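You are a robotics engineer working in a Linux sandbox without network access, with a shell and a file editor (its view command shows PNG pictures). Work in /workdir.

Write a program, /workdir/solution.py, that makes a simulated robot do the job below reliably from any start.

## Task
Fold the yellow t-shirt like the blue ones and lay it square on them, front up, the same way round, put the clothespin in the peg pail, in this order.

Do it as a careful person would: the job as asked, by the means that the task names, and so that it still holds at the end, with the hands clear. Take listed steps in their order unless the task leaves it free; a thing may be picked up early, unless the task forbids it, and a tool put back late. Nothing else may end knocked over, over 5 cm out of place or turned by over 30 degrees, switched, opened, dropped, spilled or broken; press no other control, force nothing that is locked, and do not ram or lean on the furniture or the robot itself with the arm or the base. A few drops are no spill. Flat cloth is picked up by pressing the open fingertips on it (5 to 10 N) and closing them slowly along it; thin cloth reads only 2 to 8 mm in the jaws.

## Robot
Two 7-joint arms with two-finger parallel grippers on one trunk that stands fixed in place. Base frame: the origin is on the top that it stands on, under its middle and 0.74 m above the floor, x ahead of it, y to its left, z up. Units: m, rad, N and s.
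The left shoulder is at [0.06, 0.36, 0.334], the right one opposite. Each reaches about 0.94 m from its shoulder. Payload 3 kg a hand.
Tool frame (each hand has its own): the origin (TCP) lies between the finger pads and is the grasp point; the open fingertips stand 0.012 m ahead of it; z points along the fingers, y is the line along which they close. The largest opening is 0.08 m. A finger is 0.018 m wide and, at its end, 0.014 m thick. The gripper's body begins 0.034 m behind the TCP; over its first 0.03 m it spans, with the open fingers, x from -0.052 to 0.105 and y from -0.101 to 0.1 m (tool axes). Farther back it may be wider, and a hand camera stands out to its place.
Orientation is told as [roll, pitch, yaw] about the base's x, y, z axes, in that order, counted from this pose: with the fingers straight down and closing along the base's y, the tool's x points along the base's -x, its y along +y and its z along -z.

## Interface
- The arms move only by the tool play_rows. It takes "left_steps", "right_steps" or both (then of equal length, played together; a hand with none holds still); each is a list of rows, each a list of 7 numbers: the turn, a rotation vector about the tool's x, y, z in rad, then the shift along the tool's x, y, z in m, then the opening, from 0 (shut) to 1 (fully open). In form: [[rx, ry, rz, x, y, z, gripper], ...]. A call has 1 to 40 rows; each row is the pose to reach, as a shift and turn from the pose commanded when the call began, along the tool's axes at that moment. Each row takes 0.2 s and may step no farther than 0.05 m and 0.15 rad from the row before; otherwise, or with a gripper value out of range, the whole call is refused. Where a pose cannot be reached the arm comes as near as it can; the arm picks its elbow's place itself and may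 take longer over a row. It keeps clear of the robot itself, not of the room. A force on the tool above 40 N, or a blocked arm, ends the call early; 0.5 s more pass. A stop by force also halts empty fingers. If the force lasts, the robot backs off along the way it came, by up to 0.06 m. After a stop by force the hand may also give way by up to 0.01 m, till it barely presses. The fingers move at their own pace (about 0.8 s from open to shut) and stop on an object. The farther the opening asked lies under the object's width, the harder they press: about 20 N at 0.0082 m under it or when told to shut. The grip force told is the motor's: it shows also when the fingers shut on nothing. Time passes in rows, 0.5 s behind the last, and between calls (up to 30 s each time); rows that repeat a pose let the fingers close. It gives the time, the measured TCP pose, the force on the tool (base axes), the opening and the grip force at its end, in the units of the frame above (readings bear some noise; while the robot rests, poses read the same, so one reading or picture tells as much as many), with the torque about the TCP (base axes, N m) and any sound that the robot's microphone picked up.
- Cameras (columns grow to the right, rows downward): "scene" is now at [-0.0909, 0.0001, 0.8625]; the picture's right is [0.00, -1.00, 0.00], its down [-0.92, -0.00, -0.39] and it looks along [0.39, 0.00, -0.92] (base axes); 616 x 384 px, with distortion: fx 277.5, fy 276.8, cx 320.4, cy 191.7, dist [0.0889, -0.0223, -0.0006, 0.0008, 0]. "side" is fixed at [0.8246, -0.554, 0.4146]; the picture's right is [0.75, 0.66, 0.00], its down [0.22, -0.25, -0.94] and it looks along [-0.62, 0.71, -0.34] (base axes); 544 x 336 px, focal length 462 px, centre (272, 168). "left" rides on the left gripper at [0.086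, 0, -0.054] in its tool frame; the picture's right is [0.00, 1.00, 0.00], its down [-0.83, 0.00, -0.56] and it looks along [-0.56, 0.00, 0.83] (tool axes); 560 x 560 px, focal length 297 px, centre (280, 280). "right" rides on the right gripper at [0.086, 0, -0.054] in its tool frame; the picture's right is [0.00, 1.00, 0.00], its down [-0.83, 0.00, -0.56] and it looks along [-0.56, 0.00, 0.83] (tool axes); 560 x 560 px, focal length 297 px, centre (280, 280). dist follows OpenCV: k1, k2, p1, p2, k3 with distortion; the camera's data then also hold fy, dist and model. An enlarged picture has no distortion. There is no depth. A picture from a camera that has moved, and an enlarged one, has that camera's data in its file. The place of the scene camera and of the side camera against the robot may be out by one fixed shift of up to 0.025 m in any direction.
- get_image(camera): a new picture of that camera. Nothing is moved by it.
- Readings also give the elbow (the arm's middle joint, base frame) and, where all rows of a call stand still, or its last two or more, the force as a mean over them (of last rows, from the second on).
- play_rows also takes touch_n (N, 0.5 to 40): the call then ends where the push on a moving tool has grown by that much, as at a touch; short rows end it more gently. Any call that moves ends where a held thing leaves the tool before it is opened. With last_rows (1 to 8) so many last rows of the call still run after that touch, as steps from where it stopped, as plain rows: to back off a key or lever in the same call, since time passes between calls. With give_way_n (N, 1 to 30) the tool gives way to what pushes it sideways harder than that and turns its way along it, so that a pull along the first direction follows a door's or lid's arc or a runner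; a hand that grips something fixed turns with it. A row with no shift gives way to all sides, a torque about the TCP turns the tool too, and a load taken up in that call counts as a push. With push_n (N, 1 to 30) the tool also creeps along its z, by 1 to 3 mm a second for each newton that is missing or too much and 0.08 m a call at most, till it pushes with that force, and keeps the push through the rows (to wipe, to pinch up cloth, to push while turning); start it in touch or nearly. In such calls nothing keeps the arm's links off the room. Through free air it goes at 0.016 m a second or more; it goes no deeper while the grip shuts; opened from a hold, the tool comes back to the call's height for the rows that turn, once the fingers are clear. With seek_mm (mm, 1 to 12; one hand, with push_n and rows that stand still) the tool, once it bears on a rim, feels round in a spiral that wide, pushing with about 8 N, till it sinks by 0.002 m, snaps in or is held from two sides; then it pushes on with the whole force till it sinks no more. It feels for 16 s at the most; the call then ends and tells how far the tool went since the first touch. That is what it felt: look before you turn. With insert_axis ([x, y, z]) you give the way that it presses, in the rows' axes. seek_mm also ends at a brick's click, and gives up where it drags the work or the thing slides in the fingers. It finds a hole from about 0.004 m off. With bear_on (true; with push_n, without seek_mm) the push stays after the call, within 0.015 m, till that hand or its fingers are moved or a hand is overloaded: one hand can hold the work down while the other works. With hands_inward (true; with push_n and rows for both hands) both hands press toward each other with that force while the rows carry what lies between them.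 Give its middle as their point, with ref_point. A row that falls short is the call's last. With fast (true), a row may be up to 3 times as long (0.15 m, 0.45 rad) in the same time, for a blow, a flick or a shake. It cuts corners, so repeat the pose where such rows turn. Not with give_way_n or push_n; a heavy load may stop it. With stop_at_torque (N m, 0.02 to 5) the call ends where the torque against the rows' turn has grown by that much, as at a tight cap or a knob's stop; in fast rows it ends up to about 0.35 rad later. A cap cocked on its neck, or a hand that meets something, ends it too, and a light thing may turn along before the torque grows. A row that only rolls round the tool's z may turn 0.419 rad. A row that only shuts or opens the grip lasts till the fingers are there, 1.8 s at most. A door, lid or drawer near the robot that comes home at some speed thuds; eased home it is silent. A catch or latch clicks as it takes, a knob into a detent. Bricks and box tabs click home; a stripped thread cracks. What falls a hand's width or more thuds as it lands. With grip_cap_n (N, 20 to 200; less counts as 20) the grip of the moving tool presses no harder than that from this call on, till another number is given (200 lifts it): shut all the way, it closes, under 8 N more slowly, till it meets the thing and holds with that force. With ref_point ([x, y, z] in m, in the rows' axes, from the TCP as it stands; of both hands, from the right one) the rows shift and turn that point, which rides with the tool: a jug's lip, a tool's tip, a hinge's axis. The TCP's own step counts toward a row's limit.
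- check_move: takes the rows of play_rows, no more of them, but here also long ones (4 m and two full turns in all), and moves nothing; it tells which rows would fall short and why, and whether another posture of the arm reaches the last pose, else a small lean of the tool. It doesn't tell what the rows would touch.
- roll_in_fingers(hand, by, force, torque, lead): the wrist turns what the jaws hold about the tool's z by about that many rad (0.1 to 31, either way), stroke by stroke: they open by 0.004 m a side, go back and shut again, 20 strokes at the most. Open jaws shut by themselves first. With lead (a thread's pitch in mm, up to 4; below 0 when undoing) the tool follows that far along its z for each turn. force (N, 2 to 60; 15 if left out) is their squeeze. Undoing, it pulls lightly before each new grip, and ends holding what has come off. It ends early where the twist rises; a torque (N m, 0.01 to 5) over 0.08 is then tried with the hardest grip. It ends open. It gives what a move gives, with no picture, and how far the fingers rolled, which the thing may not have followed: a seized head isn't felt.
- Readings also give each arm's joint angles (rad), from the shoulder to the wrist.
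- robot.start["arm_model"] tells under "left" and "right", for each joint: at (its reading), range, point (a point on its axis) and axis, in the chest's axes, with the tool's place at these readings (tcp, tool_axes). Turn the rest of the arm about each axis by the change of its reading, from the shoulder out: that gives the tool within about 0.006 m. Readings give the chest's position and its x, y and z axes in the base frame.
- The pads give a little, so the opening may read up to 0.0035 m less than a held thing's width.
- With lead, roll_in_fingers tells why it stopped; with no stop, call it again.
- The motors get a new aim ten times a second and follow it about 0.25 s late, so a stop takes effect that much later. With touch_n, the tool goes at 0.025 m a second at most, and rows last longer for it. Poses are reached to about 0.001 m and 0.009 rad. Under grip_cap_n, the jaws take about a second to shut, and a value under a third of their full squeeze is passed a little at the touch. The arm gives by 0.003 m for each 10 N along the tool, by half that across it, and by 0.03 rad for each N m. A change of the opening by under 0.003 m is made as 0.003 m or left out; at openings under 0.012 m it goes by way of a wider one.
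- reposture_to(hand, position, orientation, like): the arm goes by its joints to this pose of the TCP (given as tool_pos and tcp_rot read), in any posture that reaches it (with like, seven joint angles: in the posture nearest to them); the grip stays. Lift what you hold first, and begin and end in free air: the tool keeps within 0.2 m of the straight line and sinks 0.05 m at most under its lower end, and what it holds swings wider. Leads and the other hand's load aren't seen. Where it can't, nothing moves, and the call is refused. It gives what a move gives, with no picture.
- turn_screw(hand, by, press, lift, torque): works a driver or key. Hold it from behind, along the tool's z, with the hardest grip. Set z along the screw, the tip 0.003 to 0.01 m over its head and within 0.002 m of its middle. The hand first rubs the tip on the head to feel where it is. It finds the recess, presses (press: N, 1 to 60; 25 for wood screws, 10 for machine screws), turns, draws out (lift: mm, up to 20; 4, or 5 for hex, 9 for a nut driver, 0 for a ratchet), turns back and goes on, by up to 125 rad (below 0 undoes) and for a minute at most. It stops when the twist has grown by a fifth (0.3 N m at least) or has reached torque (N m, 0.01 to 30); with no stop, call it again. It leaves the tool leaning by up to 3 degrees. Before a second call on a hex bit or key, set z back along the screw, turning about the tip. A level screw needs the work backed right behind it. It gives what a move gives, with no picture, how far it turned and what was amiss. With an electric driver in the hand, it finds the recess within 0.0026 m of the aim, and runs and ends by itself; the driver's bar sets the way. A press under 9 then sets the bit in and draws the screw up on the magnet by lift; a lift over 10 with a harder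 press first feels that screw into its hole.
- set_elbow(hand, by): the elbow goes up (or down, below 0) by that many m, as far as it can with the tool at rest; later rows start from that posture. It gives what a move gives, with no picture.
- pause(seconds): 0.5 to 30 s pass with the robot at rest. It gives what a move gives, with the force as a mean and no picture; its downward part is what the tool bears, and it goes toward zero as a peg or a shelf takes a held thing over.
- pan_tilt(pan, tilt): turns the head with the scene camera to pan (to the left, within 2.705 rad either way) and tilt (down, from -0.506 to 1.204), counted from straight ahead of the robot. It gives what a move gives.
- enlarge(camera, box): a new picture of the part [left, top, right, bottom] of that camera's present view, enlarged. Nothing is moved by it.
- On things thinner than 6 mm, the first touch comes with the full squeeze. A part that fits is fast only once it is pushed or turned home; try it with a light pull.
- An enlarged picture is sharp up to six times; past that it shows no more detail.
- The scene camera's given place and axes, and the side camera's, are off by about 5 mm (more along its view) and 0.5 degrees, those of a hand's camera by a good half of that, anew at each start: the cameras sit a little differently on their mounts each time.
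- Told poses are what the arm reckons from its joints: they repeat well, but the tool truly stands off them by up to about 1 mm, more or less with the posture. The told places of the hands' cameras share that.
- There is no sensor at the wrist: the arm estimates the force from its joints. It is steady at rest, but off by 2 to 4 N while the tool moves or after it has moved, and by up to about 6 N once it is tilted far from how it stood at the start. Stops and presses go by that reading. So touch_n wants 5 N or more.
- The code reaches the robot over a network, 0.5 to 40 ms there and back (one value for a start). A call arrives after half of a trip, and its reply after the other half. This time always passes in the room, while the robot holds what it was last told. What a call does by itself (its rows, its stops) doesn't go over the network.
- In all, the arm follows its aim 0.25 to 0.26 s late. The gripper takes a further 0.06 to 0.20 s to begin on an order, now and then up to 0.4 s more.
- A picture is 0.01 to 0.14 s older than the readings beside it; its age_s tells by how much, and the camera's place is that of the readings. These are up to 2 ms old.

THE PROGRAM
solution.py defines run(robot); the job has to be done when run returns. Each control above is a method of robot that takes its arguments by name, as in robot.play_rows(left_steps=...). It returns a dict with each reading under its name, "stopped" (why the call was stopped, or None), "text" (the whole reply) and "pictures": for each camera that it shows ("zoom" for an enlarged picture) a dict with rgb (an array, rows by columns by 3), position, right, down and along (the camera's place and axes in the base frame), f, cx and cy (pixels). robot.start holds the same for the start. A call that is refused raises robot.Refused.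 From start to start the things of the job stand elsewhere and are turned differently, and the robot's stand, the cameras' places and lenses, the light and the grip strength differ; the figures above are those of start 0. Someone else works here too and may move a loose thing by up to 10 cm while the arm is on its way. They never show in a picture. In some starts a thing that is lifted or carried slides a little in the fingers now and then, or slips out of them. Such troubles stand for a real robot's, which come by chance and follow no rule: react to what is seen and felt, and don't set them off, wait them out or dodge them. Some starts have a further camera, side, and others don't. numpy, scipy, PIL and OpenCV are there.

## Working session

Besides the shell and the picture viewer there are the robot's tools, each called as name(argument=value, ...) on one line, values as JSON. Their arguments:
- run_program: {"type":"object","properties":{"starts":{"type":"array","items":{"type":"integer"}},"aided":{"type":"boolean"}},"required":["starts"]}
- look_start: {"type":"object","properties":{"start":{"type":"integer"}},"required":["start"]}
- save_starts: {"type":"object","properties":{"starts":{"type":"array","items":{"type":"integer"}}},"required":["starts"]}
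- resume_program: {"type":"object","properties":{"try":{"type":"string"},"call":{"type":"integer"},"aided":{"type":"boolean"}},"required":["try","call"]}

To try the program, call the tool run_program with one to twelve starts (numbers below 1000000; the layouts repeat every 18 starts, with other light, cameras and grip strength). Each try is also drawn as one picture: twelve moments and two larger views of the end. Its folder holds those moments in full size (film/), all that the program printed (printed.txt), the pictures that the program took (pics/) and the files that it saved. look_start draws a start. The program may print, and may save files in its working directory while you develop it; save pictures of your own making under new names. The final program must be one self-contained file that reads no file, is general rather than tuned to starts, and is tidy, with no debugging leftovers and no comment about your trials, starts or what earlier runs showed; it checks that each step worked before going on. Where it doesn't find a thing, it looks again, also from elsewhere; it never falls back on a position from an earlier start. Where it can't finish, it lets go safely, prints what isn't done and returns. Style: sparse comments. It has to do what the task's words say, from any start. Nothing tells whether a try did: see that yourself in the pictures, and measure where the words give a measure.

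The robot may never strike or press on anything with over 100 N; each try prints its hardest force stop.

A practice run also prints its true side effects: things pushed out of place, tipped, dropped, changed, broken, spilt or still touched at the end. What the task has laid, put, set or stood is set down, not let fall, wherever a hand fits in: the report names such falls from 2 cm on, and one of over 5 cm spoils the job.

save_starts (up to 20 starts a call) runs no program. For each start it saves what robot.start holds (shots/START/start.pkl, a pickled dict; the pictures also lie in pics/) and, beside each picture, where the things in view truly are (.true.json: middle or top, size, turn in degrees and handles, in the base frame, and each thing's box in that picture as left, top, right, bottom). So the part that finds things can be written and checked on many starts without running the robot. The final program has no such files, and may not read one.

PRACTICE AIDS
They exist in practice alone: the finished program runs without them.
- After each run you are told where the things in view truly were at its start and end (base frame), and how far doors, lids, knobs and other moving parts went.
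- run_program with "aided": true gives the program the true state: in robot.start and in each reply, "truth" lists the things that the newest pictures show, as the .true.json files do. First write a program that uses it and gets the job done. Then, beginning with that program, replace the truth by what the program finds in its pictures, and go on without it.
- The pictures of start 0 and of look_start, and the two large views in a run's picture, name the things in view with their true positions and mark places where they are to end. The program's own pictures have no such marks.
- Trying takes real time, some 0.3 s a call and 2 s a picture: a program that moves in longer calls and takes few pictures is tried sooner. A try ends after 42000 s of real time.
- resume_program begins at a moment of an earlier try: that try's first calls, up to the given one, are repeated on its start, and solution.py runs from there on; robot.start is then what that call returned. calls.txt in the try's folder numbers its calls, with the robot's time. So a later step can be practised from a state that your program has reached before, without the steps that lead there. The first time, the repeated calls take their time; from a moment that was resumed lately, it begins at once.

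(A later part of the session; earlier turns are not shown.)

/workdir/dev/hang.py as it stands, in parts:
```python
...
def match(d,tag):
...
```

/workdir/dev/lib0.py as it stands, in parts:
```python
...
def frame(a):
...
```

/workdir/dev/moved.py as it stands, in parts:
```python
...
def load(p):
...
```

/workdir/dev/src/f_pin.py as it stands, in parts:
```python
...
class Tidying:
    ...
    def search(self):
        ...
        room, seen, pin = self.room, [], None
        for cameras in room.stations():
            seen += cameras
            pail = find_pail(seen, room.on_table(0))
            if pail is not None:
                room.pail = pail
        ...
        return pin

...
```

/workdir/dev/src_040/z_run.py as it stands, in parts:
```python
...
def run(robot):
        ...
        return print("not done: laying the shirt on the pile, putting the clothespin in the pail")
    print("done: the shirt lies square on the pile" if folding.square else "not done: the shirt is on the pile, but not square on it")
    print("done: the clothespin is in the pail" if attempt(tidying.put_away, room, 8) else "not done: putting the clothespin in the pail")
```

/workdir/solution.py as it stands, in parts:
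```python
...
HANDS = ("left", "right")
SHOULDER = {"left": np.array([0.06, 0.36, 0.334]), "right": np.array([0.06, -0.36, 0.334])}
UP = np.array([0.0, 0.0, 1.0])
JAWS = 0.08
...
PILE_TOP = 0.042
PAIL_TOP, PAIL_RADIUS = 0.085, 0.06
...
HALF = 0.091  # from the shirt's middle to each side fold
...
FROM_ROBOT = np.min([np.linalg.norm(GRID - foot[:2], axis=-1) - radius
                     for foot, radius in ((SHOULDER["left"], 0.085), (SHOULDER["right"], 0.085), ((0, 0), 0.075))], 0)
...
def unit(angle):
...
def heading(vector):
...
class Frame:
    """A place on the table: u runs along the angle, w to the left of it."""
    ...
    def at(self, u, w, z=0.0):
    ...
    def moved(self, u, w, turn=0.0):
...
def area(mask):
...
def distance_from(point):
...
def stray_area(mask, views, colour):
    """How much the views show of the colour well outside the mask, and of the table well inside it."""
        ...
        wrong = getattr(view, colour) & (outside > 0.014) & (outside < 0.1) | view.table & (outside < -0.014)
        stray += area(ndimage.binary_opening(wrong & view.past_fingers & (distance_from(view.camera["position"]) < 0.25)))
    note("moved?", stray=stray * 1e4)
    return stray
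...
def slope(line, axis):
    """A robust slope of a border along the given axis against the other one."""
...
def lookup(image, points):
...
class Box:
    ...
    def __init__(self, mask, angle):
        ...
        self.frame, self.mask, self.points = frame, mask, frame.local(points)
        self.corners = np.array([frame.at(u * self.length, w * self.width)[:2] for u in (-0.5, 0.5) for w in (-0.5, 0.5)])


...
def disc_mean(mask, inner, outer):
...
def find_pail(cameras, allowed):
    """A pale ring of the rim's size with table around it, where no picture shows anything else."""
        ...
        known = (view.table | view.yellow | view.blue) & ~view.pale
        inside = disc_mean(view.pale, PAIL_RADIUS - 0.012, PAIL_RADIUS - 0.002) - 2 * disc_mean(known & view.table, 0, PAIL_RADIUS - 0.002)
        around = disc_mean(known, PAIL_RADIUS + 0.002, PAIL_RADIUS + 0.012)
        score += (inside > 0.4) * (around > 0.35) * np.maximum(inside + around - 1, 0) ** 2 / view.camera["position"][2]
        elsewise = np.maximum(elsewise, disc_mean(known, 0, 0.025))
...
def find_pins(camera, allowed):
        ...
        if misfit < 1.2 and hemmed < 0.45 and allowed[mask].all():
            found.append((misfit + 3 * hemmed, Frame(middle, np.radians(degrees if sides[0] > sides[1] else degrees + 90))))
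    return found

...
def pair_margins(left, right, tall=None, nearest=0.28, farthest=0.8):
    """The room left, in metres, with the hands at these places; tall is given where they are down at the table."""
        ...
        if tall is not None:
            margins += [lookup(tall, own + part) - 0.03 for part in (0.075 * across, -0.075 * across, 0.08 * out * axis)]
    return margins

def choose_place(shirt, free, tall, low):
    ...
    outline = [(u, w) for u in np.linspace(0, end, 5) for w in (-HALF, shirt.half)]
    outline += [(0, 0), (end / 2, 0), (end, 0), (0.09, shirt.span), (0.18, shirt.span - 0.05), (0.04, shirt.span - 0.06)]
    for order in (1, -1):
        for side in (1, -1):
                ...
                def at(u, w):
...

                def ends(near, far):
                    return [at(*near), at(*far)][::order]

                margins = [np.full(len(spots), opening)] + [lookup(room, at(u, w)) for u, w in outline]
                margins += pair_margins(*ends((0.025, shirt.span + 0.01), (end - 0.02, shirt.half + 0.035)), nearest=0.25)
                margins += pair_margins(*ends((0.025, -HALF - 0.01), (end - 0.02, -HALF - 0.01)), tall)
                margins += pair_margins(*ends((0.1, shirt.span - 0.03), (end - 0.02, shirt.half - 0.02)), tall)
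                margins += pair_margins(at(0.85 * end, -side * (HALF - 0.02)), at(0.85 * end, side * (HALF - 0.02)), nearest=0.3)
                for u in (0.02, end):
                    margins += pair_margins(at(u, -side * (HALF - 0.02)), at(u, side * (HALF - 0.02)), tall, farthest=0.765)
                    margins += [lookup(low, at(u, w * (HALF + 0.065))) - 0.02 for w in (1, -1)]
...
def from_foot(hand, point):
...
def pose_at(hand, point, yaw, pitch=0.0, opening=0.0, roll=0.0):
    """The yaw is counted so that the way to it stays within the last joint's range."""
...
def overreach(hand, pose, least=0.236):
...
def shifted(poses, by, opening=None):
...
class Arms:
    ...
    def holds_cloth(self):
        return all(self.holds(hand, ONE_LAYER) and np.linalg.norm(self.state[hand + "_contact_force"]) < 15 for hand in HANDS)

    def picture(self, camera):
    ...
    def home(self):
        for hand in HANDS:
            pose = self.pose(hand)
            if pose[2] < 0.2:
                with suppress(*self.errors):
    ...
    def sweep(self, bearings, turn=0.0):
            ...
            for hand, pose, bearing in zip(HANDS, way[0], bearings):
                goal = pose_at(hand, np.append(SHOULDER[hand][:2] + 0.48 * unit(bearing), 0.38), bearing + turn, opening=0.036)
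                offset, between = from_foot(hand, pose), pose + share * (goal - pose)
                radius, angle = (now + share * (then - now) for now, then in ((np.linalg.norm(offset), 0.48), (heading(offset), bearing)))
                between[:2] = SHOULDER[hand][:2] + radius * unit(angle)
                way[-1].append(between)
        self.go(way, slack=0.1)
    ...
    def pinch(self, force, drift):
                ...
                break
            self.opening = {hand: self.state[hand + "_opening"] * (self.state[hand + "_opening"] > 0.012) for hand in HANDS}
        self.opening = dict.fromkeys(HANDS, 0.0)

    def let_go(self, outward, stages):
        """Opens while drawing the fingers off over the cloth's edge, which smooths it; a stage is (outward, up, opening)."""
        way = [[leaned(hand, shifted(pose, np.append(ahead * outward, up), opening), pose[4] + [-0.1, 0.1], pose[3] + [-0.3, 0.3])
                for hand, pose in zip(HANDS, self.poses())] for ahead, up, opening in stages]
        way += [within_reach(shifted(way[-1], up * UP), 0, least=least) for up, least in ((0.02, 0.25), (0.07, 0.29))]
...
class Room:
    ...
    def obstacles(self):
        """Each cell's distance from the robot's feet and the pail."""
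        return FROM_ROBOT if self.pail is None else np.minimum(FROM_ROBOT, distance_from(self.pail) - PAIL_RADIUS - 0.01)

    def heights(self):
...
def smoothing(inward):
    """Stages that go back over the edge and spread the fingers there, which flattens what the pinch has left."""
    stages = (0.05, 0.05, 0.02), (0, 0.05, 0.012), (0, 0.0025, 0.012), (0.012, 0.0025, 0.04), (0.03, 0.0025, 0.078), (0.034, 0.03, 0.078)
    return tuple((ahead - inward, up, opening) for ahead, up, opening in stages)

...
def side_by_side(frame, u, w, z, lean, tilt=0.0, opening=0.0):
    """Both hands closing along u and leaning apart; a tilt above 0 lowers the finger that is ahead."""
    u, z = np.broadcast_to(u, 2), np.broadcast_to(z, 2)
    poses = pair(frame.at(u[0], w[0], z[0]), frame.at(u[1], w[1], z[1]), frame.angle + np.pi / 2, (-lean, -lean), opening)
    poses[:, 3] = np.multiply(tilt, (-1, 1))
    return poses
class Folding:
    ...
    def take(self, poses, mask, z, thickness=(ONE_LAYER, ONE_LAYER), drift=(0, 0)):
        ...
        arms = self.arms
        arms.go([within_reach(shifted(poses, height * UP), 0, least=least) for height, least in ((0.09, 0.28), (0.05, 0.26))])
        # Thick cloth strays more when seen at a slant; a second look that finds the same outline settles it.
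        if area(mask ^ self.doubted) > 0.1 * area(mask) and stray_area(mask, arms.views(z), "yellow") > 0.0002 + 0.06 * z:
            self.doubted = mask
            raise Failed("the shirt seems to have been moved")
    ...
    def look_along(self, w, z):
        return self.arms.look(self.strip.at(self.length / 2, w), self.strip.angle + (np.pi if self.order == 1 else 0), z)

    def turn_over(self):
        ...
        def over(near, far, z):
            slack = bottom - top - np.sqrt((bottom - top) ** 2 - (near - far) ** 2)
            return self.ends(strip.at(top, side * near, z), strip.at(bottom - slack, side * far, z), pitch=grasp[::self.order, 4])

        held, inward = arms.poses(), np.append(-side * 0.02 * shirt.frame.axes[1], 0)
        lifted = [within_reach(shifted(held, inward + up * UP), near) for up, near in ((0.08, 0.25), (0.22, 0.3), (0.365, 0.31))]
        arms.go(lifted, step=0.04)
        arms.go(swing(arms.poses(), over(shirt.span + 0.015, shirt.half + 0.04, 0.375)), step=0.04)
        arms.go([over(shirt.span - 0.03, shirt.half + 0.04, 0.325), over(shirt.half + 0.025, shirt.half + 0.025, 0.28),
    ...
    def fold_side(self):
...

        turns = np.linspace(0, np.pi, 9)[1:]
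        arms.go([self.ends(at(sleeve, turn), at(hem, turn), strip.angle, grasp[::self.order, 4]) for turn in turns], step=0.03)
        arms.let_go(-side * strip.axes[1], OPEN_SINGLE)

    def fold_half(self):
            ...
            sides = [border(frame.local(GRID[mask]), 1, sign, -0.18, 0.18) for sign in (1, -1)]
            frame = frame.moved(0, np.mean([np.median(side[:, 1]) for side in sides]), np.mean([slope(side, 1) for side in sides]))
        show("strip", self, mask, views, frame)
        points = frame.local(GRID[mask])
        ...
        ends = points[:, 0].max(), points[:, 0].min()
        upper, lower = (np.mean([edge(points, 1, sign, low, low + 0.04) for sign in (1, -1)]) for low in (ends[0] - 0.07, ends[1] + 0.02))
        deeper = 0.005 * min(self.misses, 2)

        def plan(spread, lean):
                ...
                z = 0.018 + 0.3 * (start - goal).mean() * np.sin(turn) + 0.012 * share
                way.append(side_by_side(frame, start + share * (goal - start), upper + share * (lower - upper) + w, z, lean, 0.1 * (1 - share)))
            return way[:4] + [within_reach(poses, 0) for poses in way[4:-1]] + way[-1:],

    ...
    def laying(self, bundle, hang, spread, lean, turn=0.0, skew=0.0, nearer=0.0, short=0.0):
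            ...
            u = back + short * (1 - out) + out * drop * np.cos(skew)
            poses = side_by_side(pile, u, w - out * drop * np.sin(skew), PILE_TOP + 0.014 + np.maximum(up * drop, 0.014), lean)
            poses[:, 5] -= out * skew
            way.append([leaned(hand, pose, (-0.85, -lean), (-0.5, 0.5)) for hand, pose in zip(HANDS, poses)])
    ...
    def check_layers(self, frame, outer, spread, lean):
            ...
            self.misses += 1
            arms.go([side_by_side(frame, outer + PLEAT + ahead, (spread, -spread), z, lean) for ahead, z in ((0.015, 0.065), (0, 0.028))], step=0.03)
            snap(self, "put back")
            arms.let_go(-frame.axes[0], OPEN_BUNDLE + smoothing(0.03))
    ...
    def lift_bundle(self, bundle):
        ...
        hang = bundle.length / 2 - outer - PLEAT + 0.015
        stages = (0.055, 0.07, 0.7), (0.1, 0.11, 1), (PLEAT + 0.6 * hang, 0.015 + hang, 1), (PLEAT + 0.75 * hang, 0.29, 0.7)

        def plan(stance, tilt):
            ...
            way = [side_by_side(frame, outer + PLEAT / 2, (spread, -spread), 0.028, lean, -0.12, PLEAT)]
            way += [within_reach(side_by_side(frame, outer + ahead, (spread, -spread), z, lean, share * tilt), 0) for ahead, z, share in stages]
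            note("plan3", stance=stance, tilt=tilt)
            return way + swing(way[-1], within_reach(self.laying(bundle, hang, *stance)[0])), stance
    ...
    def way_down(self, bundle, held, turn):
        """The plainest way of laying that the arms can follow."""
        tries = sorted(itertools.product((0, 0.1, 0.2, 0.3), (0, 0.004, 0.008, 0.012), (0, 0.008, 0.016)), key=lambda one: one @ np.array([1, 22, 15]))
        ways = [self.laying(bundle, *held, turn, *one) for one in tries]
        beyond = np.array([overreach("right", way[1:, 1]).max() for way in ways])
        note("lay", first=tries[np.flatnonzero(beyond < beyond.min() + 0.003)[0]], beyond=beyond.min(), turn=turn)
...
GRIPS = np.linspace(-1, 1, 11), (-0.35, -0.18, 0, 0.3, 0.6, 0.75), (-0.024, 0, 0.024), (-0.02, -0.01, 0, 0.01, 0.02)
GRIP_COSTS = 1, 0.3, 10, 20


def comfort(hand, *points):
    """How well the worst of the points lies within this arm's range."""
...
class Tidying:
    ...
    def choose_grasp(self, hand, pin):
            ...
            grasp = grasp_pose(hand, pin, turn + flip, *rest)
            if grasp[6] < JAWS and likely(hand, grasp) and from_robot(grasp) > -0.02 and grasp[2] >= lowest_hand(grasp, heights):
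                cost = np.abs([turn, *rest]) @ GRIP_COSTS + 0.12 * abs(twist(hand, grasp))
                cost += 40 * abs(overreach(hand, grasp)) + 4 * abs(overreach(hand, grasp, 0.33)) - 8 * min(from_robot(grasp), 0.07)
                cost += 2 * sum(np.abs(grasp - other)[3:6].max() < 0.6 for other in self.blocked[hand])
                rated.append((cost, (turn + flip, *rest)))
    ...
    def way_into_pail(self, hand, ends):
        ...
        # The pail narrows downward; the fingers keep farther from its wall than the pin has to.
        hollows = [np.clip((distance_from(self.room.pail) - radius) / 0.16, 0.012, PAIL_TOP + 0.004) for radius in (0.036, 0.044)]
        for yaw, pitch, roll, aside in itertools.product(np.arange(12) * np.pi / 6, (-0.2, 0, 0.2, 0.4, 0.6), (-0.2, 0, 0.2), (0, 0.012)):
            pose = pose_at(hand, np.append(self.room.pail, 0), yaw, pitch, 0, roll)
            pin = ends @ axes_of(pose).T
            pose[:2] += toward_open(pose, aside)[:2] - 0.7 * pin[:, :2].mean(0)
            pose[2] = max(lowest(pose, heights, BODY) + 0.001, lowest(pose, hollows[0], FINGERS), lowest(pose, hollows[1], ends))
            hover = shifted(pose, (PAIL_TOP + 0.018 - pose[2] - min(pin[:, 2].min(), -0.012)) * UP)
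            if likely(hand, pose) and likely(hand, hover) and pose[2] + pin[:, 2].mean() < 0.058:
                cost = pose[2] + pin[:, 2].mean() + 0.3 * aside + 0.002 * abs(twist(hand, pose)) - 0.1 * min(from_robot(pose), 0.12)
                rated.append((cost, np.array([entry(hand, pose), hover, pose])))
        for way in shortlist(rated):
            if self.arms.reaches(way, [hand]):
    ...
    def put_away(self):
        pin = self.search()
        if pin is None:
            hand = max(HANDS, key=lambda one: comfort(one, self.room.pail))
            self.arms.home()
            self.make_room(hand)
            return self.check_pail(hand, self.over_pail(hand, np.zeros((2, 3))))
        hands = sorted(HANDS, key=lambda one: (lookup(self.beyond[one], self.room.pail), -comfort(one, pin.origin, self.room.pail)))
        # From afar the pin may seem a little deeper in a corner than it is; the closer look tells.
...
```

View /workdir/pics/sheet.png

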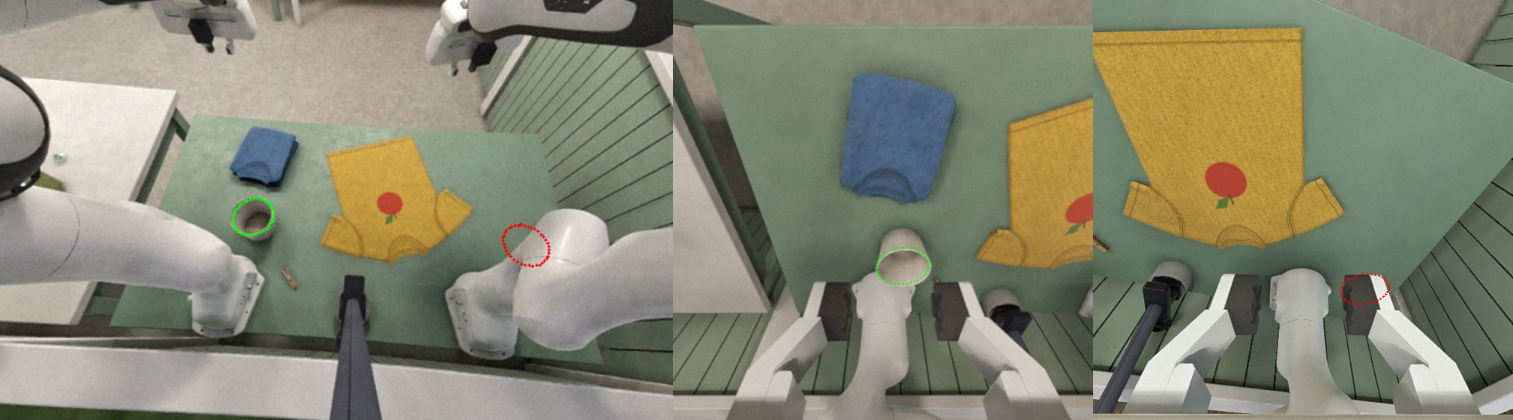

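```bash
cd /workdir/dev; python - <<'E'
def sub(p,a,b):
    s=open(p).read(); assert s.count(a)==1,(p,a,s.count(a)); open(p,'w').write(s.replace(a,b))
sub('src/f_pin.py','''        for cameras in room.stations():
            seen += cameras
            pail = find_pail(seen, room.on_table(0))
''','''        for count, cameras in enumerate(room.stations()):
            seen += cameras
            # In few pictures a finger can pass for the pail, so at first it is sought only about where it stood.
            around = count > 1 or room.pail is not None and distance_from(room.pail) < 0.15
            pail = find_pail(seen, room.on_table(0) & around)
''')
E
cat > final.py <<'E'
import glob,re
text=''.join(open(p).read() for p in sorted(glob.glob('/workdir/dev/src/[a-xz]_*.py')))
lines=[l for l in text.split('\n') if not re.match(r'\s*(note|trace|snap|show|keep|truth|setup)\(',l)]
out='\n'.join(lines)
open('/workdir/solution.py','w').write(out)
compile(out,'solution.py','exec')
print(len(lines),'lines')
for i,l in enumerate(lines,1):
    if len(l)>120: print(i,len(l),l.strip()[:60])
E
python final.py | wc -l; python final.py | head -80; python -m pyflakes ../solution.py; python -m pycodestyle --version; python -m black --version
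```

```text
42
1240 lines
147 122 stray += area(ndimage.binary_opening(wrong & view.past_finge
225 122 self.corners = np.array([frame.at(u * self.length, w * self.
267 139 inside = disc_mean(view.pale, PAIL_RADIUS - 0.012, PAIL_RADI
292 124 found.append((misfit + 3 * hemmed, Frame(middle, np.radians(
320 121 margins += [lookup(tall, own + part) - 0.03 for part in (0.0
332 121 outline += [(0, 0), (end / 2, 0), (end, 0), (0.09, shirt.spa
347 122 margins += pair_margins(*ends((0.025, shirt.span + 0.01), (e
350 129 margins += pair_margins(at(0.85 * end, -side * (HALF - 0.02)
352 124 margins += pair_margins(at(u, -side * (HALF - 0.02)), at(u, 
451 126 return all(self.holds(hand, ONE_LAYER) and np.linalg.norm(se
545 127 goal = pose_at(hand, np.append(SHOULDER[hand][:2] + 0.48 * u
547 138 radius, angle = (now + share * (then - now) for now, then in
572 124 self.opening = {hand: self.state[hand + "_opening"] * (self.
576 125 """Opens while drawing the fingers off over the cloth's edge
577 130 way = [[leaned(hand, shifted(pose, np.append(ahead * outward
656 121 return FROM_ROBOT if self.pail is None else np.minimum(FROM_
697 137 stages = (0.05, 0.05, 0.02), (0, 0.05, 0.012), (0, 0.0025, 0
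712 122 poses = pair(frame.at(u[0], w[0], z[0]), frame.at(u[1], w[1]
737 126 arms.go([within_reach(shifted(poses, height * UP), 0, least=
739 122 if area(mask ^ self.doubted) > 0.1 * area(mask) and stray_ar
756 121 return self.arms.look(self.strip.at(self.length / 2, w), sel
775 130 return self.ends(strip.at(top, side * near, z), strip.at(bot
778 129 lifted = [within_reach(shifted(held, inward + up * UP), near
810 127 arms.go([self.ends(at(sleeve, turn), at(hem, turn), strip.an
820 131 frame = frame.moved(0, np.mean([np.median(side[:, 1]) for si
825 138 upper, lower = (np.mean([edge(points, 1, sign, low, low + 0.
836 144 way.append(side_by_side(frame, start + share * (goal - start
856 127 poses = side_by_side(pile, u, w - out * drop * np.sin(skew),
877 149 arms.go([side_by_side(frame, outer + PLEAT + ahead, (spread,
886 124 stages = (0.055, 0.07, 0.7), (0.1, 0.11, 1), (PLEAT + 0.6 * 
891 144 way += [within_reach(side_by_side(frame, outer + ahead, (spr
906 151 tries = sorted(itertools.product((0, 0.1, 0.2, 0.3), (0, 0.0
1062 129 if grasp[6] < JAWS and likely(hand, grasp) and from_robot(gr
1064 131 cost += 40 * abs(overreach(hand, grasp)) + 4 * abs(overreach
1118 130 hollows = [np.clip((distance_from(self.room.pail) - radius) 
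1119 138 for yaw, pitch, roll, aside in itertools.product(np.arange(1
1123 129 pose[2] = max(lowest(pose, heights, BODY) + 0.001, lowest(po
1126 132 cost = pose[2] + pin[:, 2].mean() + 0.3 * aside + 0.002 * ab
1206 132 hands = sorted(HANDS, key=lambda one: (lookup(self.beyond[on
1238 134 print("done: the shirt lies square on the pile" if folding.s
1239 138 print("done: the clothespin is in the pail" if attempt(tidyi
python3.13: No module named pyflakes
python3.13: No module named pycodestyle
python3.13: No module named black
```

```bash
cd /workdir/dev; cp ../solution.py /tmp/final_before.py; python - <<'E'
def sub(p,a,b):
    p='src/'+p+'.py'; s=open(p).read(); assert s.count(a)==1,(p,a,s.count(a)); open(p,'w').write(s.replace(a,b))
sub('b_see','''        stray += area(ndimage.binary_opening(wrong & view.past_fingers & (distance_from(view.camera["position"]) < 0.25)))
''','''        close = view.past_fingers & (distance_from(view.camera["position"]) < 0.25)
        stray += area(ndimage.binary_opening(wrong & close))
''')
sub('b_see','''np.array([frame.at(u * self.length, w * self.width)[:2] for u in (-0.5, 0.5) for w in (-0.5, 0.5)])''','''np.array([frame.at(u * self.length, w * self.width)[:2]
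                                 for u in (-0.5, 0.5) for w in (-0.5, 0.5)])''')
sub('b_see','''        inside = disc_mean(view.pale, PAIL_RADIUS - 0.012, PAIL_RADIUS - 0.002) - 2 * disc_mean(known & view.table, 0, PAIL_RADIUS - 0.002)
''','''        inside = disc_mean(view.pale, PAIL_RADIUS - 0.012, PAIL_RADIUS - 0.002)
        inside -= 2 * disc_mean(known & view.table, 0, PAIL_RADIUS - 0.002)
''')
sub('b_see','''            found.append((misfit + 3 * hemmed, Frame(middle, np.radians(degrees if sides[0] > sides[1] else degrees + 90))))
''','''            angle = np.radians(degrees if sides[0] > sides[1] else degrees + 90)
            found.append((misfit + 3 * hemmed, Frame(middle, angle)))
''')
sub('c_plan','''            margins += [lookup(tall, own + part) - 0.03 for part in (0.075 * across, -0.075 * across, 0.08 * out * axis)]
''','''            parts = 0.075 * across, -0.075 * across, 0.08 * out * axis
            margins += [lookup(tall, own + part) - 0.03 for part in parts]
''')
sub('c_plan','''    outline += [(0, 0), (end / 2, 0), (end, 0), (0.09, shirt.span), (0.18, shirt.span - 0.05), (0.04, shirt.span - 0.06)]
''','''    outline += [(0, 0), (end / 2, 0), (end, 0)]
    outline += [(0.09, shirt.span), (0.18, shirt.span - 0.05), (0.04, shirt.span - 0.06)]
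''')
sub('c_plan','''                margins += pair_margins(*ends((0.025, shirt.span + 0.01), (end - 0.02, shirt.half + 0.035)), nearest=0.25)
''','''                margins += pair_margins(*ends((0.025, shirt.span + 0.01), (end - 0.02, shirt.half + 0.035)), None, 0.25)
''')
sub('c_plan','''                def ends(near, far):
                    return [at(*near), at(*far)][::order]
''','''                def ends(near, far):
                    return [at(*near), at(*far)][::order]

                def across(u):
                    return at(u, -side * (HALF - 0.02)), at(u, side * (HALF - 0.02))
''')
sub('c_plan','pair_margins(at(0.85 * end, -side * (HALF - 0.02)), at(0.85 * end, side * (HALF - 0.02)), nearest=0.3)','pair_margins(*across(0.85 * end), nearest=0.3)')
sub('c_plan','pair_margins(at(u, -side * (HALF - 0.02)), at(u, side * (HALF - 0.02)), tall, farthest=0.765)','pair_margins(*across(u), tall, farthest=0.765)')
sub('d_arms','''np.linalg.norm(self.state[hand + "_contact_force"]) < 15 for hand in HANDS)''','''np.linalg.norm(self.state[hand + "_contact_force"]) < 15
                   for hand in HANDS)''')
sub('d_arms','''                goal = pose_at(hand, np.append(SHOULDER[hand][:2] + 0.48 * unit(bearing), 0.38), bearing + turn, opening=0.036)
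                offset, between = from_foot(hand, pose), pose + share * (goal - pose)
                radius, angle = (now + share * (then - now) for now, then in ((np.linalg.norm(offset), 0.48), (heading(offset), bearing)))
                between[:2] = SHOULDER[hand][:2] + radius * unit(angle)
''','''                foot, offset = SHOULDER[hand][:2], from_foot(hand, pose)
                goal = pose_at(hand, np.append(foot + 0.48 * unit(bearing), 0.38), bearing + turn, opening=0.036)
                radius = np.interp(share, (0, 1), (np.linalg.norm(offset), 0.48))
                between = pose + share * (goal - pose)
                between[:2] = foot + radius * unit(np.interp(share, (0, 1), (heading(offset), bearing)))
''')
sub('d_arms','''            self.opening = {hand: self.state[hand + "_opening"] * (self.state[hand + "_opening"] > 0.012) for hand in HANDS}
''','''            for hand in HANDS:
                self.opening[hand] = self.state[hand + "_opening"] if self.state[hand + "_opening"] > 0.012 else 0.0
''')
sub('d_arms','''        """Opens while drawing the fingers off over the cloth's edge, which smooths it; a stage is (outward, up, opening)."""
        way = [[leaned(hand, shifted(pose, np.append(ahead * outward, up), opening), pose[4] + [-0.1, 0.1], pose[3] + [-0.3, 0.3])
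''','''        """Opens while drawing the fingers off over the cloth's edge; a stage is (outward, up, opening)."""
        way = [[leaned(hand, shifted(pose, np.append(ahead * outward, up), opening),
                       pose[4] + [-0.1, 0.1], pose[3] + [-0.3, 0.3])
''')
sub('d_room','''        return FROM_ROBOT if self.pail is None else np.minimum(FROM_ROBOT, distance_from(self.pail) - PAIL_RADIUS - 0.01)
''','''        if self.pail is None:
            return FROM_ROBOT
        return np.minimum(FROM_ROBOT, distance_from(self.pail) - PAIL_RADIUS - 0.01)
''')
sub('e_fold','''    stages = (0.05, 0.05, 0.02), (0, 0.05, 0.012), (0, 0.0025, 0.012), (0.012, 0.0025, 0.04), (0.03, 0.0025, 0.078), (0.034, 0.03, 0.078)
''','''    stages = ((0.05, 0.05, 0.02), (0, 0.05, 0.012), (0, 0.0025, 0.012),
              (0.012, 0.0025, 0.04), (0.03, 0.0025, 0.078), (0.034, 0.03, 0.078))
''')
sub('e_fold','''    u, z = np.broadcast_to(u, 2), np.broadcast_to(z, 2)
    poses = pair(frame.at(u[0], w[0], z[0]), frame.at(u[1], w[1], z[1]), frame.angle + np.pi / 2, (-lean, -lean), opening)
''','''    left, right = (frame.at(*place) for place in np.broadcast(u, w, z))
    poses = pair(left, right, frame.angle + np.pi / 2, (-lean, -lean), opening)
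''')
sub('e_fold','''        arms.go([within_reach(shifted(poses, height * UP), 0, least=least) for height, least in ((0.09, 0.28), (0.05, 0.26))])
''','''        arms.go([within_reach(shifted(poses, up * UP), 0, least=least) for up, least in ((0.09, 0.28), (0.05, 0.26))])
''')
sub('e_fold','''        if area(mask ^ self.doubted) > 0.1 * area(mask) and stray_area(mask, arms.views(z), "yellow") > 0.0002 + 0.06 * z:
''','''        settled = area(mask ^ self.doubted) <= 0.1 * area(mask)
        if not settled and stray_area(mask, arms.views(z), "yellow") > 0.0002 + 0.06 * z:
''')
sub('e_fold','''        return self.arms.look(self.strip.at(self.length / 2, w), self.strip.angle + (np.pi if self.order == 1 else 0), z)
''','''        axis = self.strip.angle + (np.pi if self.order == 1 else 0)
        return self.arms.look(self.strip.at(self.length / 2, w), axis, z)
''')
sub('e_fold','''strip.at(bottom - slack, side * far, z), pitch=grasp[::self.order, 4])''','''strip.at(bottom - slack, side * far, z),
                             pitch=grasp[::self.order, 4])''')
sub('e_fold','''        lifted = [within_reach(shifted(held, inward + up * UP), near) for up, near in ((0.08, 0.25), (0.22, 0.3), (0.365, 0.31))]
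        arms.go(lifted, step=0.04)
''','''        arms.go([within_reach(shifted(held, inward + up * UP), near)
                 for up, near in ((0.08, 0.25), (0.22, 0.3), (0.365, 0.31))], step=0.04)
''')
sub('e_fold','''        turns = np.linspace(0, np.pi, 9)[1:]
        arms.go([self.ends(at(sleeve, turn), at(hem, turn), strip.angle, grasp[::self.order, 4]) for turn in turns], step=0.03)
''','''        arms.go([self.ends(at(sleeve, turn), at(hem, turn), strip.angle, grasp[::self.order, 4])
                 for turn in np.linspace(0, np.pi, 9)[1:]], step=0.03)
''')
sub('e_fold','''            frame = frame.moved(0, np.mean([np.median(side[:, 1]) for side in sides]), np.mean([slope(side, 1) for side in sides]))
''','''            frame = frame.moved(0, *np.mean([(np.median(side[:, 1]), slope(side, 1)) for side in sides], 0))
''')
sub('e_fold','''for sign in (1, -1)]) for low in (ends[0] - 0.07, ends[1] + 0.02))''','''for sign in (1, -1)])
                        for low in (ends[0] - 0.07, ends[1] + 0.02))''')
sub('e_fold','''                way.append(side_by_side(frame, start + share * (goal - start), upper + share * (lower - upper) + w, z, lean, 0.1 * (1 - share)))
''','''                u, middle = start + share * (goal - start), upper + share * (lower - upper)
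                way.append(side_by_side(frame, u, middle + w, z, lean, 0.1 * (1 - share)))
''')
sub('e_fold','''            poses = side_by_side(pile, u, w - out * drop * np.sin(skew), PILE_TOP + 0.014 + np.maximum(up * drop, 0.014), lean)
''','''            z = PILE_TOP + 0.014 + np.maximum(up * drop, 0.014)
            poses = side_by_side(pile, u, w - out * drop * np.sin(skew), z, lean)
''')
sub('e_fold','''(spread, -spread), z, lean) for ahead, z in ((0.015, 0.065), (0, 0.028))], step=0.03)''','''(spread, -spread), z, lean)
                     for ahead, z in ((0.015, 0.065), (0, 0.028))], step=0.03)''')
sub('e_fold','''        stages = (0.055, 0.07, 0.7), (0.1, 0.11, 1), (PLEAT + 0.6 * hang, 0.015 + hang, 1), (PLEAT + 0.75 * hang, 0.29, 0.7)
''','''        stages = ((0.055, 0.07, 0.7), (0.1, 0.11, 1),
                  (PLEAT + 0.6 * hang, 0.015 + hang, 1), (PLEAT + 0.75 * hang, 0.29, 0.7))
''')
sub('e_fold','''lean, share * tilt), 0) for ahead, z, share in stages]''','''lean, share * tilt), 0)
                    for ahead, z, share in stages]''')
sub('e_fold','''        tries = sorted(itertools.product((0, 0.1, 0.2, 0.3), (0, 0.004, 0.008, 0.012), (0, 0.008, 0.016)), key=lambda one: one @ np.array([1, 22, 15]))
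''','''        tries = sorted(itertools.product((0, 0.1, 0.2, 0.3), (0, 0.004, 0.008, 0.012), (0, 0.008, 0.016)),
                       key=lambda one: one @ np.array([1, 22, 15]))
''')
sub('f_pin','''            if grasp[6] < JAWS and likely(hand, grasp) and from_robot(grasp) > -0.02 and grasp[2] >= lowest_hand(grasp, heights):
                cost = np.abs([turn, *rest]) @ GRIP_COSTS + 0.12 * abs(twist(hand, grasp))
                cost += 40 * abs(overreach(hand, grasp)) + 4 * abs(overreach(hand, grasp, 0.33)) - 8 * min(from_robot(grasp), 0.07)
''','''            if (grasp[6] < JAWS and likely(hand, grasp) and from_robot(grasp) > -0.02
                    and grasp[2] >= lowest_hand(grasp, heights)):
                cost = np.abs([turn, *rest]) @ GRIP_COSTS + 0.12 * abs(twist(hand, grasp))
                cost += 40 * abs(overreach(hand, grasp)) + 4 * abs(overreach(hand, grasp, 0.33))
                cost -= 8 * min(from_robot(grasp), 0.07)
''')
sub('f_pin','''        hollows = [np.clip((distance_from(self.room.pail) - radius) / 0.16, 0.012, PAIL_TOP + 0.004) for radius in (0.036, 0.044)]
        for yaw, pitch, roll, aside in itertools.product(np.arange(12) * np.pi / 6, (-0.2, 0, 0.2, 0.4, 0.6), (-0.2, 0, 0.2), (0, 0.012)):
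''','''        narrow, wide = (np.clip((distance_from(self.room.pail) - radius) / 0.16, 0.012, PAIL_TOP + 0.004)
                        for radius in (0.036, 0.044))
        for yaw, pitch, roll, aside in itertools.product(*RELEASES):
''')
sub('f_pin','''GRIP_COSTS = 1, 0.3, 10, 20
''','''GRIP_COSTS = 1, 0.3, 10, 20
# A release is the hand's yaw, pitch and roll, and its shift toward the open table.
RELEASES = np.arange(12) * np.pi / 6, (-0.2, 0, 0.2, 0.4, 0.6), (-0.2, 0, 0.2), (0, 0.012)
''')
sub('f_pin','lowest(pose, hollows[0], FINGERS), lowest(pose, hollows[1], ends))','lowest(pose, narrow, FINGERS), lowest(pose, wide, ends))')
sub('f_pin','''                cost = pose[2] + pin[:, 2].mean() + 0.3 * aside + 0.002 * abs(twist(hand, pose)) - 0.1 * min(from_robot(pose), 0.12)
''','''                cost = pose[2] + pin[:, 2].mean() + 0.3 * aside + 0.002 * abs(twist(hand, pose))
                cost -= 0.1 * min(from_robot(pose), 0.12)
''')
sub('f_pin','''        pin = self.search()
        if pin is None:
            hand = max(HANDS, key=lambda one: comfort(one, self.room.pail))
''','''        pin = self.search()
        pail = self.room.pail
        if pin is None:
            hand = max(HANDS, key=lambda one: comfort(one, pail))
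''')
sub('f_pin','(lookup(self.beyond[one], self.room.pail), -comfort(one, pin.origin, self.room.pail))','(lookup(self.beyond[one], pail), -comfort(one, pin.origin, pail))')
sub('z_run','''    print("done: the shirt lies square on the pile" if folding.square else "not done: the shirt is on the pile, but not square on it")
    print("done: the clothespin is in the pail" if attempt(tidying.put_away, room, 8) else "not done: putting the clothespin in the pail")
''','''    print("done: the shirt lies square on the pile" if folding.square else "not done: squaring the shirt on the pile")
    if not attempt(tidying.put_away, room, 8):
        return print("not done: putting the clothespin in the pail")
    print("done: the clothespin is in the pail")
''')
E
python final.py; cat mock.py
```

```text
1275 lines
import sys, os, io, contextlib, numpy as np, cv2
import cam as C
from scipy.spatial.transform import Rotation as Rot
src=open('/workdir/solution.py').read(); M={}; exec(compile(src,'solution.py','exec'),M)
globals().update({k:v for k,v in M.items() if not k.startswith('__')})
M['pin_in_pail']=lambda *a:True; M['keep']=lambda *a:None; M['snap']=lambda *a:None; M['show']=lambda *a:None; M['trace']=lambda *a:None
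SHAPE=[(0,0),(-.012,.062),(.03,.155),(.088,.252),(.175,.207),(.16,.166),(.435,.1665)]
def stretch(hand,pose):
    along = axes_of(pose)[:, 2]; offset = pose[:3] - 0.207 * along - SHOULDER[hand]
    return np.hypot(offset @ along, np.linalg.norm(np.cross(offset, along)) - 0.088)
class Mock:
    mock=1
    def check_move(s,**k):
        assert all(len(v)<=40 for v in k.values()); return dict(text='every row is in reach')
    def reposture_to(s,hand,position,orientation,like):
        s.st=dict(s.st,**{hand+'_tool_pos':position,hand+'_tcp_rot':orientation}); return s.st
    class Refused(Exception): pass
    def __init__(s,i):
        s.start=C.start(i); s.t=C.truth(i); s.st={k:v for k,v in s.start.items() if k!='pictures'}; s.time=0
        c=np.array(s.t['shirt']['own_corners']); n=np.array(s.t['shirt']['neck']); f=Frame(n,heading((c[0]+c[1])/2-n))
        s.cloth=[f.at(u,w,0.003) for u,w in SHAPE]+[f.at(u,-w,0.003) for u,w in SHAPE[::-1]]
        s.pile=Frame(s.t['pile']['centre'],np.radians(s.t['pile']['yaw']-90))
        v=View(s.start['pictures']['scene'],0); s.B=s.t['shirt']['neck'][1]>0.1
        s.worst={h:[9,0] for h in HANDS}; s.stage=''; s.log=[]; s.head=s.start['pictures']['scene']
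    def cam(s,name):
        if name=='scene': c=dict(s.head)
        else:
            R=axes_of(np.r_[0,0,0,s.st[name+'_tcp_rot']]); p=np.array(s.st[name+'_tool_pos'])
            c=dict(position=p+R@[0.086,0,-0.054],right=R@[0,1,0],down=R@[-0.829,0,-0.559],along=R@[-0.559,0,0.829],f=297,cx=280,cy=280,rgb=np.zeros((560,560,3)))
        im=np.zeros(c['rgb'].shape,np.uint8); im[:]=(170,160,150)
        def poly(P,col):
            P=np.array(P,float); P=np.vstack([np.linspace(a,b,30) for a,b in zip(P,np.roll(P,-1,0))])
            d=P-c['position']; dep=np.maximum(d@c['along'],0.02)
            px=project(c,P) if c.get('dist') is not None else np.stack([280+297*(d@c['right'])/dep,280+297*(d@c['down'])/dep],-1)-0.5
            px=px[~((px[:,0]==-9)&(px[:,1]==-9))]
            if len(px)>2: cv2.fillPoly(im,[np.round(px*16).astype(np.int32)],col,cv2.LINE_AA,4)
        T=Frame((0,0),np.radians(-46)) if s.B else Frame((0,0),0)
        poly([T.at(u,w) for u,w in ([(-.35,-.5),(.41,-.5),(.41,1),(-.35,1)] if s.B else [(-.09,-.72),(.665,-.72),(.665,.58),(-.09,.58)])],(105,130,112))
        poly([s.pile.at(a*.11,b*.087,0.04) for a,b in [(1,1),(1,-1),(-1,-1),(-1,1)]],(75,105,145))
        poly([s.pile.at(-.075+.015*np.cos(a),.04*np.sin(a),0.04) for a in np.arange(0,6.28,.5)],(45,65,90))
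        pc=s.t['pail']['centre']
        for z in np.linspace(0,.085,9): poly([[pc[0]+(.045+z*.176)*np.cos(a),pc[1]+(.045+z*.176)*np.sin(a),z] for a in np.arange(0,6.28,.3)],(180,175,168))
        pf=Frame(s.t['pin']['centre'],np.radians(s.t['pin']['yaw']))
        poly([pf.at(a*.036,b*.006,0.008) for a,b in [(1,1),(1,-1),(-1,-1),(-1,1)]],(170,125,85))
        poly(s.cloth,(200,160,65)); c['rgb']=im; return c
    def get_image(s,camera): return dict(s.st,pictures={camera:s.cam(camera)})
    def play_rows(s,left_steps=None,right_steps=None,**kw):
        st=dict(s.st); seq={}
        for h,rows in (('left',left_steps),('right',right_steps)):
            p0=np.array(st[h+'_tool_pos']); R0=axes_of(np.r_[0,0,0,st[h+'_tcp_rot']])
            if not rows: seq[h]=[np.r_[p0,st[h+'_tcp_rot'],0]]*40; continue
            assert len(rows)<=40; n=len(rows); pp,RR=p0,R0; seq[h]=[]
            for r in rows:
                p=p0+R0@r[3:6]; R=R0@Rot.from_rotvec(r[:3]).as_matrix()
                assert np.linalg.norm(p-pp)<=0.05 and Rot.from_matrix(RR.T@R).magnitude()<=0.15,(h,np.linalg.norm(p-pp),Rot.from_matrix(RR.T@R).magnitude())
                pp,RR=p,R; e=Rot.from_matrix(R@np.diag([-1.,1,-1])).as_euler('xyz'); P=np.r_[p,e,r[6]]; seq[h].append(P)
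                d=stretch(h,P); rad=np.linalg.norm(from_foot(h,P)); rel=np.degrees(pose_at(h,p,e[2])[5]-heading(from_foot(h,P)))*(1 if h=='right' else -1)
                if d<0.225 or d>0.712 or rel<-110 or rel>200: s.log.append((s.stage,h,round(d,3),round(rad,3),round(rel),P[:6].round(2).tolist()))
            st[h+'_tool_pos']=list(p); st[h+'_tcp_rot']=list(e); st[h+'_opening']=max(0.011,r[6]*0.08)
        for a,b in list(zip(seq['left'],seq['right']))[:n]:
            g=min(np.linalg.norm(a[:3]-0.25*axes_of(a)[:,2]-b[:3]+0.25*axes_of(b)[:,2])-0.235,np.linalg.norm(a[:3]-b[:3])-0.12)
            if g<0: s.log.append((s.stage,'hands',round(g,3)))
        s.time+=0.2*n+0.5; st['time']=s.time; s.st=st; return st
def test(i):
    r=Mock(i); arms=Arms(r); room=Room(arms); job=Folding(arms,room); tid=Tidying(arms,room)
    def stage(n,o=job): r.stage=n; t=r.time; getattr(o,n)(); return round(r.time-t,1)
    T=[stage('turn_over')]
    f,sd,h=job.strip,job.side,M['HALF']
    r.cloth=[f.at(u,sd*w,0.003) for u,w in SHAPE+[(.435,-h),(0.003,-h),(-.012,-.062)]]
    T+=[stage('fold_side')]
    r.cloth=[f.at(u,w,0.005) for u,w in [(0,0),(-.012,.062),(.003,h),(.435,h),(.435,-h),(.003,-h),(-.012,-.062)]]
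    T+=[stage('fold_half')]
    r.cloth=[f.at(u,w,0.01) for u,w in [(.215,h),(.435,h),(.435,-h),(.215,-h)]]
    go=job.arms.let_go
    def lg(*a,**k):
        r.cloth=[r.pile.at(a_*.11,b*h,0.055) for a_,b in [(1,1),(1,-1),(-1,-1),(-1,1)]]; return go(*a,**k)
    job.arms.let_go=lg
    Folding.check_layers=lambda *a:None; M["truth"]=lambda *a:None
    T+=[stage('lay_on_pile'),stage('check_pile'),stage('put_away',tid)]
    room.withdraw()
    print(i,'times',T)
    seen={}
    for l in r.log: seen.setdefault(l[:2],[]).append(l)
    for k,v in seen.items(): print('    ',len(v),min(v,key=lambda l:l[2]) if v[0][2]<0.5 else max(v,key=lambda l:l[2]))
    return r,job
if __name__=='__main__':
    if len(sys.argv)>2 or len(sys.argv)==1: M['note']=lambda tag,**k: (note(tag,**k) if tag in os.environ.get('TAGS','').split() else None)
    for i in ([int(a) for a in sys.argv[1:]] or range(18)): test(i)
```

```bash
cd /workdir/dev; cat > samecalls.py <<'E'
import sys,pickle,shutil,numpy as np
path,out=sys.argv[1:3]
src=open('mock.py').read().replace("'/workdir/solution.py'",repr(path)).replace("if __name__=='__main__':","if 0:")
G={}; exec(src,G); calls=[]
orig=G['Mock'].play_rows
def pr(s,**k):
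    calls.append(np.array([k[h] for h in ('left_steps','right_steps') if h in k]).ravel()); return orig(s,**k)
G['Mock'].play_rows=pr
for i in (0,5,13): G['test'](i)
pickle.dump(calls,open(out,'wb'))
E
(python samecalls.py /tmp/final_before.py /tmp/a.pkl > /tmp/a.txt 2>&1 & python samecalls.py /workdir/solution.py /tmp/b.pkl > /tmp/b.txt 2>&1; wait); tail -4 /tmp/b.txt; python - <<'E'
import pickle,numpy as np
a,b=(pickle.load(open(f'/tmp/{n}.pkl','rb')) for n in 'ab'); print(len(a),len(b),max(np.abs(x-y).max() for x,y in zip(a,b)))
import ast,re
s=open('/workdir/solution.py').read(); t=ast.parse(s)
names=[n.name for n in ast.walk(t) if isinstance(n,(ast.FunctionDef,ast.ClassDef))]+[x.id for n in t.body if isinstance(n,ast.Assign) for tg in n.targets for x in ast.walk(tg) if isinstance(x,ast.Name)]
print('unused:',[n for n in names if len(re.findall(r'\b'+n+r'\b',s))<2])
for f in ast.walk(t):
    if isinstance(f,ast.FunctionDef):
        st={x.id for x in ast.walk(f) if isinstance(x,ast.Name) and isinstance(x.ctx,ast.Store)}|{a.arg for a in f.args.args}
        ld={x.id for x in ast.walk(f) if isinstance(x,ast.Name) and isinstance(x.ctx,ast.Load)}
        if st-ld-{'_','self'}: print(f.name,st-ld-{'_','self'})
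at={x.attr for x in ast.walk(t) if isinstance(x,ast.Attribute) and isinstance(x.ctx,ast.Store)}
print([a for a in at if not any(isinstance(x,ast.Attribute) and x.attr==a and isinstance(x.ctx,ast.Load) for x in ast.walk(t))])
import builtins
G={}; exec(s,G)
alln={x.id for x in ast.walk(t) if isinstance(x,ast.Name) and isinstance(x.ctx,ast.Load)}
defd={x.id for x in ast.walk(t) if isinstance(x,ast.Name) and isinstance(x.ctx,ast.Store)}|{a.arg for x in ast.walk(t) if isinstance(x,ast.arguments) for a in x.args+([x.kwarg] if x.kwarg else [])}|set(G)|set(dir(builtins))|set(names)
print('undefined',alln-defd)
E
grep -n "#" ../solution.py | cut -c1-150
```

```text
0 times [29.1, 13.9, 19.1, 26.8, 1.7, 26.2]
5 times [28.9, 13.7, 19.1, 27.2, 1.7, 26.4]
13 times [31.1, 22.7, 24.5, 38.4, 7.5, 29.0]
     13 ('put_away', 'left', np.float64(0.21), np.float64(0.286), -96, [0.34, 0.41, 0.15, 0.0, 0.6, 1.86])
161 161 5.551115123125783e-17
unused: ['run']
shortlist {'cost'}
[]
undefined set()
18:ONE_LAYER, TWO_LAYERS, PIN_WIDTH = 0.0012, 0.0029, 0.005  # the least that the jaws read on them
19:HALF = 0.091  # from the shirt's middle to each side fold
23:# Each cell's distance from the feet of the arms and of the camera mast.
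61:# Seeing
89:        # The table's own colour takes the colour cast out.
237:    # The collar's seams make its end the less even one.
303:# Choosing where to fold
371:# Moving. A pose is [x, y, z, roll, pitch, yaw, opening]; a pitch above 0 leans the wrist away from the hand's camera.
505:                # Cloth under the fingertips can snag for an instant.
596:# What stands where
598:# Points on the nearly shut fingers, and on the gripper's body, camera and wrist, in tool axes.
698:# The shirt
700:STANCES = (0.07, 0.28), (0.074, 0.31), (0.078, 0.34), (0.082, 0.37)  # half the hands' distance, and their lean apart
702:COLLAR_LANDS = 0.05  # this far inside the hem; the opening fingers draw it out flush
703:PLEAT = 0.056  # of the folded shirt's end, gathered between the fingers
704:LAY_AHEAD = 0.007, 0.001, 0.03  # along, across and turn: what the shirt gives back as it settles
754:        # Thick cloth strays more when seen at a slant; a second look that finds the same outline settles it.
788:        # Front and back aren't joined at the hem, so both have to be in the pinch.
985:# The clothespin
987:# A grip is the jaws' turn against the pin, their pitch, and their place along and beside the pin.
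990:# A release is the hand's yaw, pitch and roll, and its shift toward the open table.
1046:        self.blocked = {hand: [] for hand in HANDS}  # grasps on the way to which the arm was stopped
1047:        self.beyond = {hand: np.zeros(GRID.shape[:2], bool) for hand in HANDS}  # where the pail was out of reach
1048:        self.empty = np.zeros(GRID.shape[:2], bool)  # where a closer look found no pin
1059:            # In few pictures a finger can pass for the pail, so at first it is sought only about where it stood.
1147:        # The pail narrows downward; the fingers keep farther from its wall than the pin has to.
1240:        # From afar the pin may seem a little deeper in a corner than it is; the closer look tells.
```

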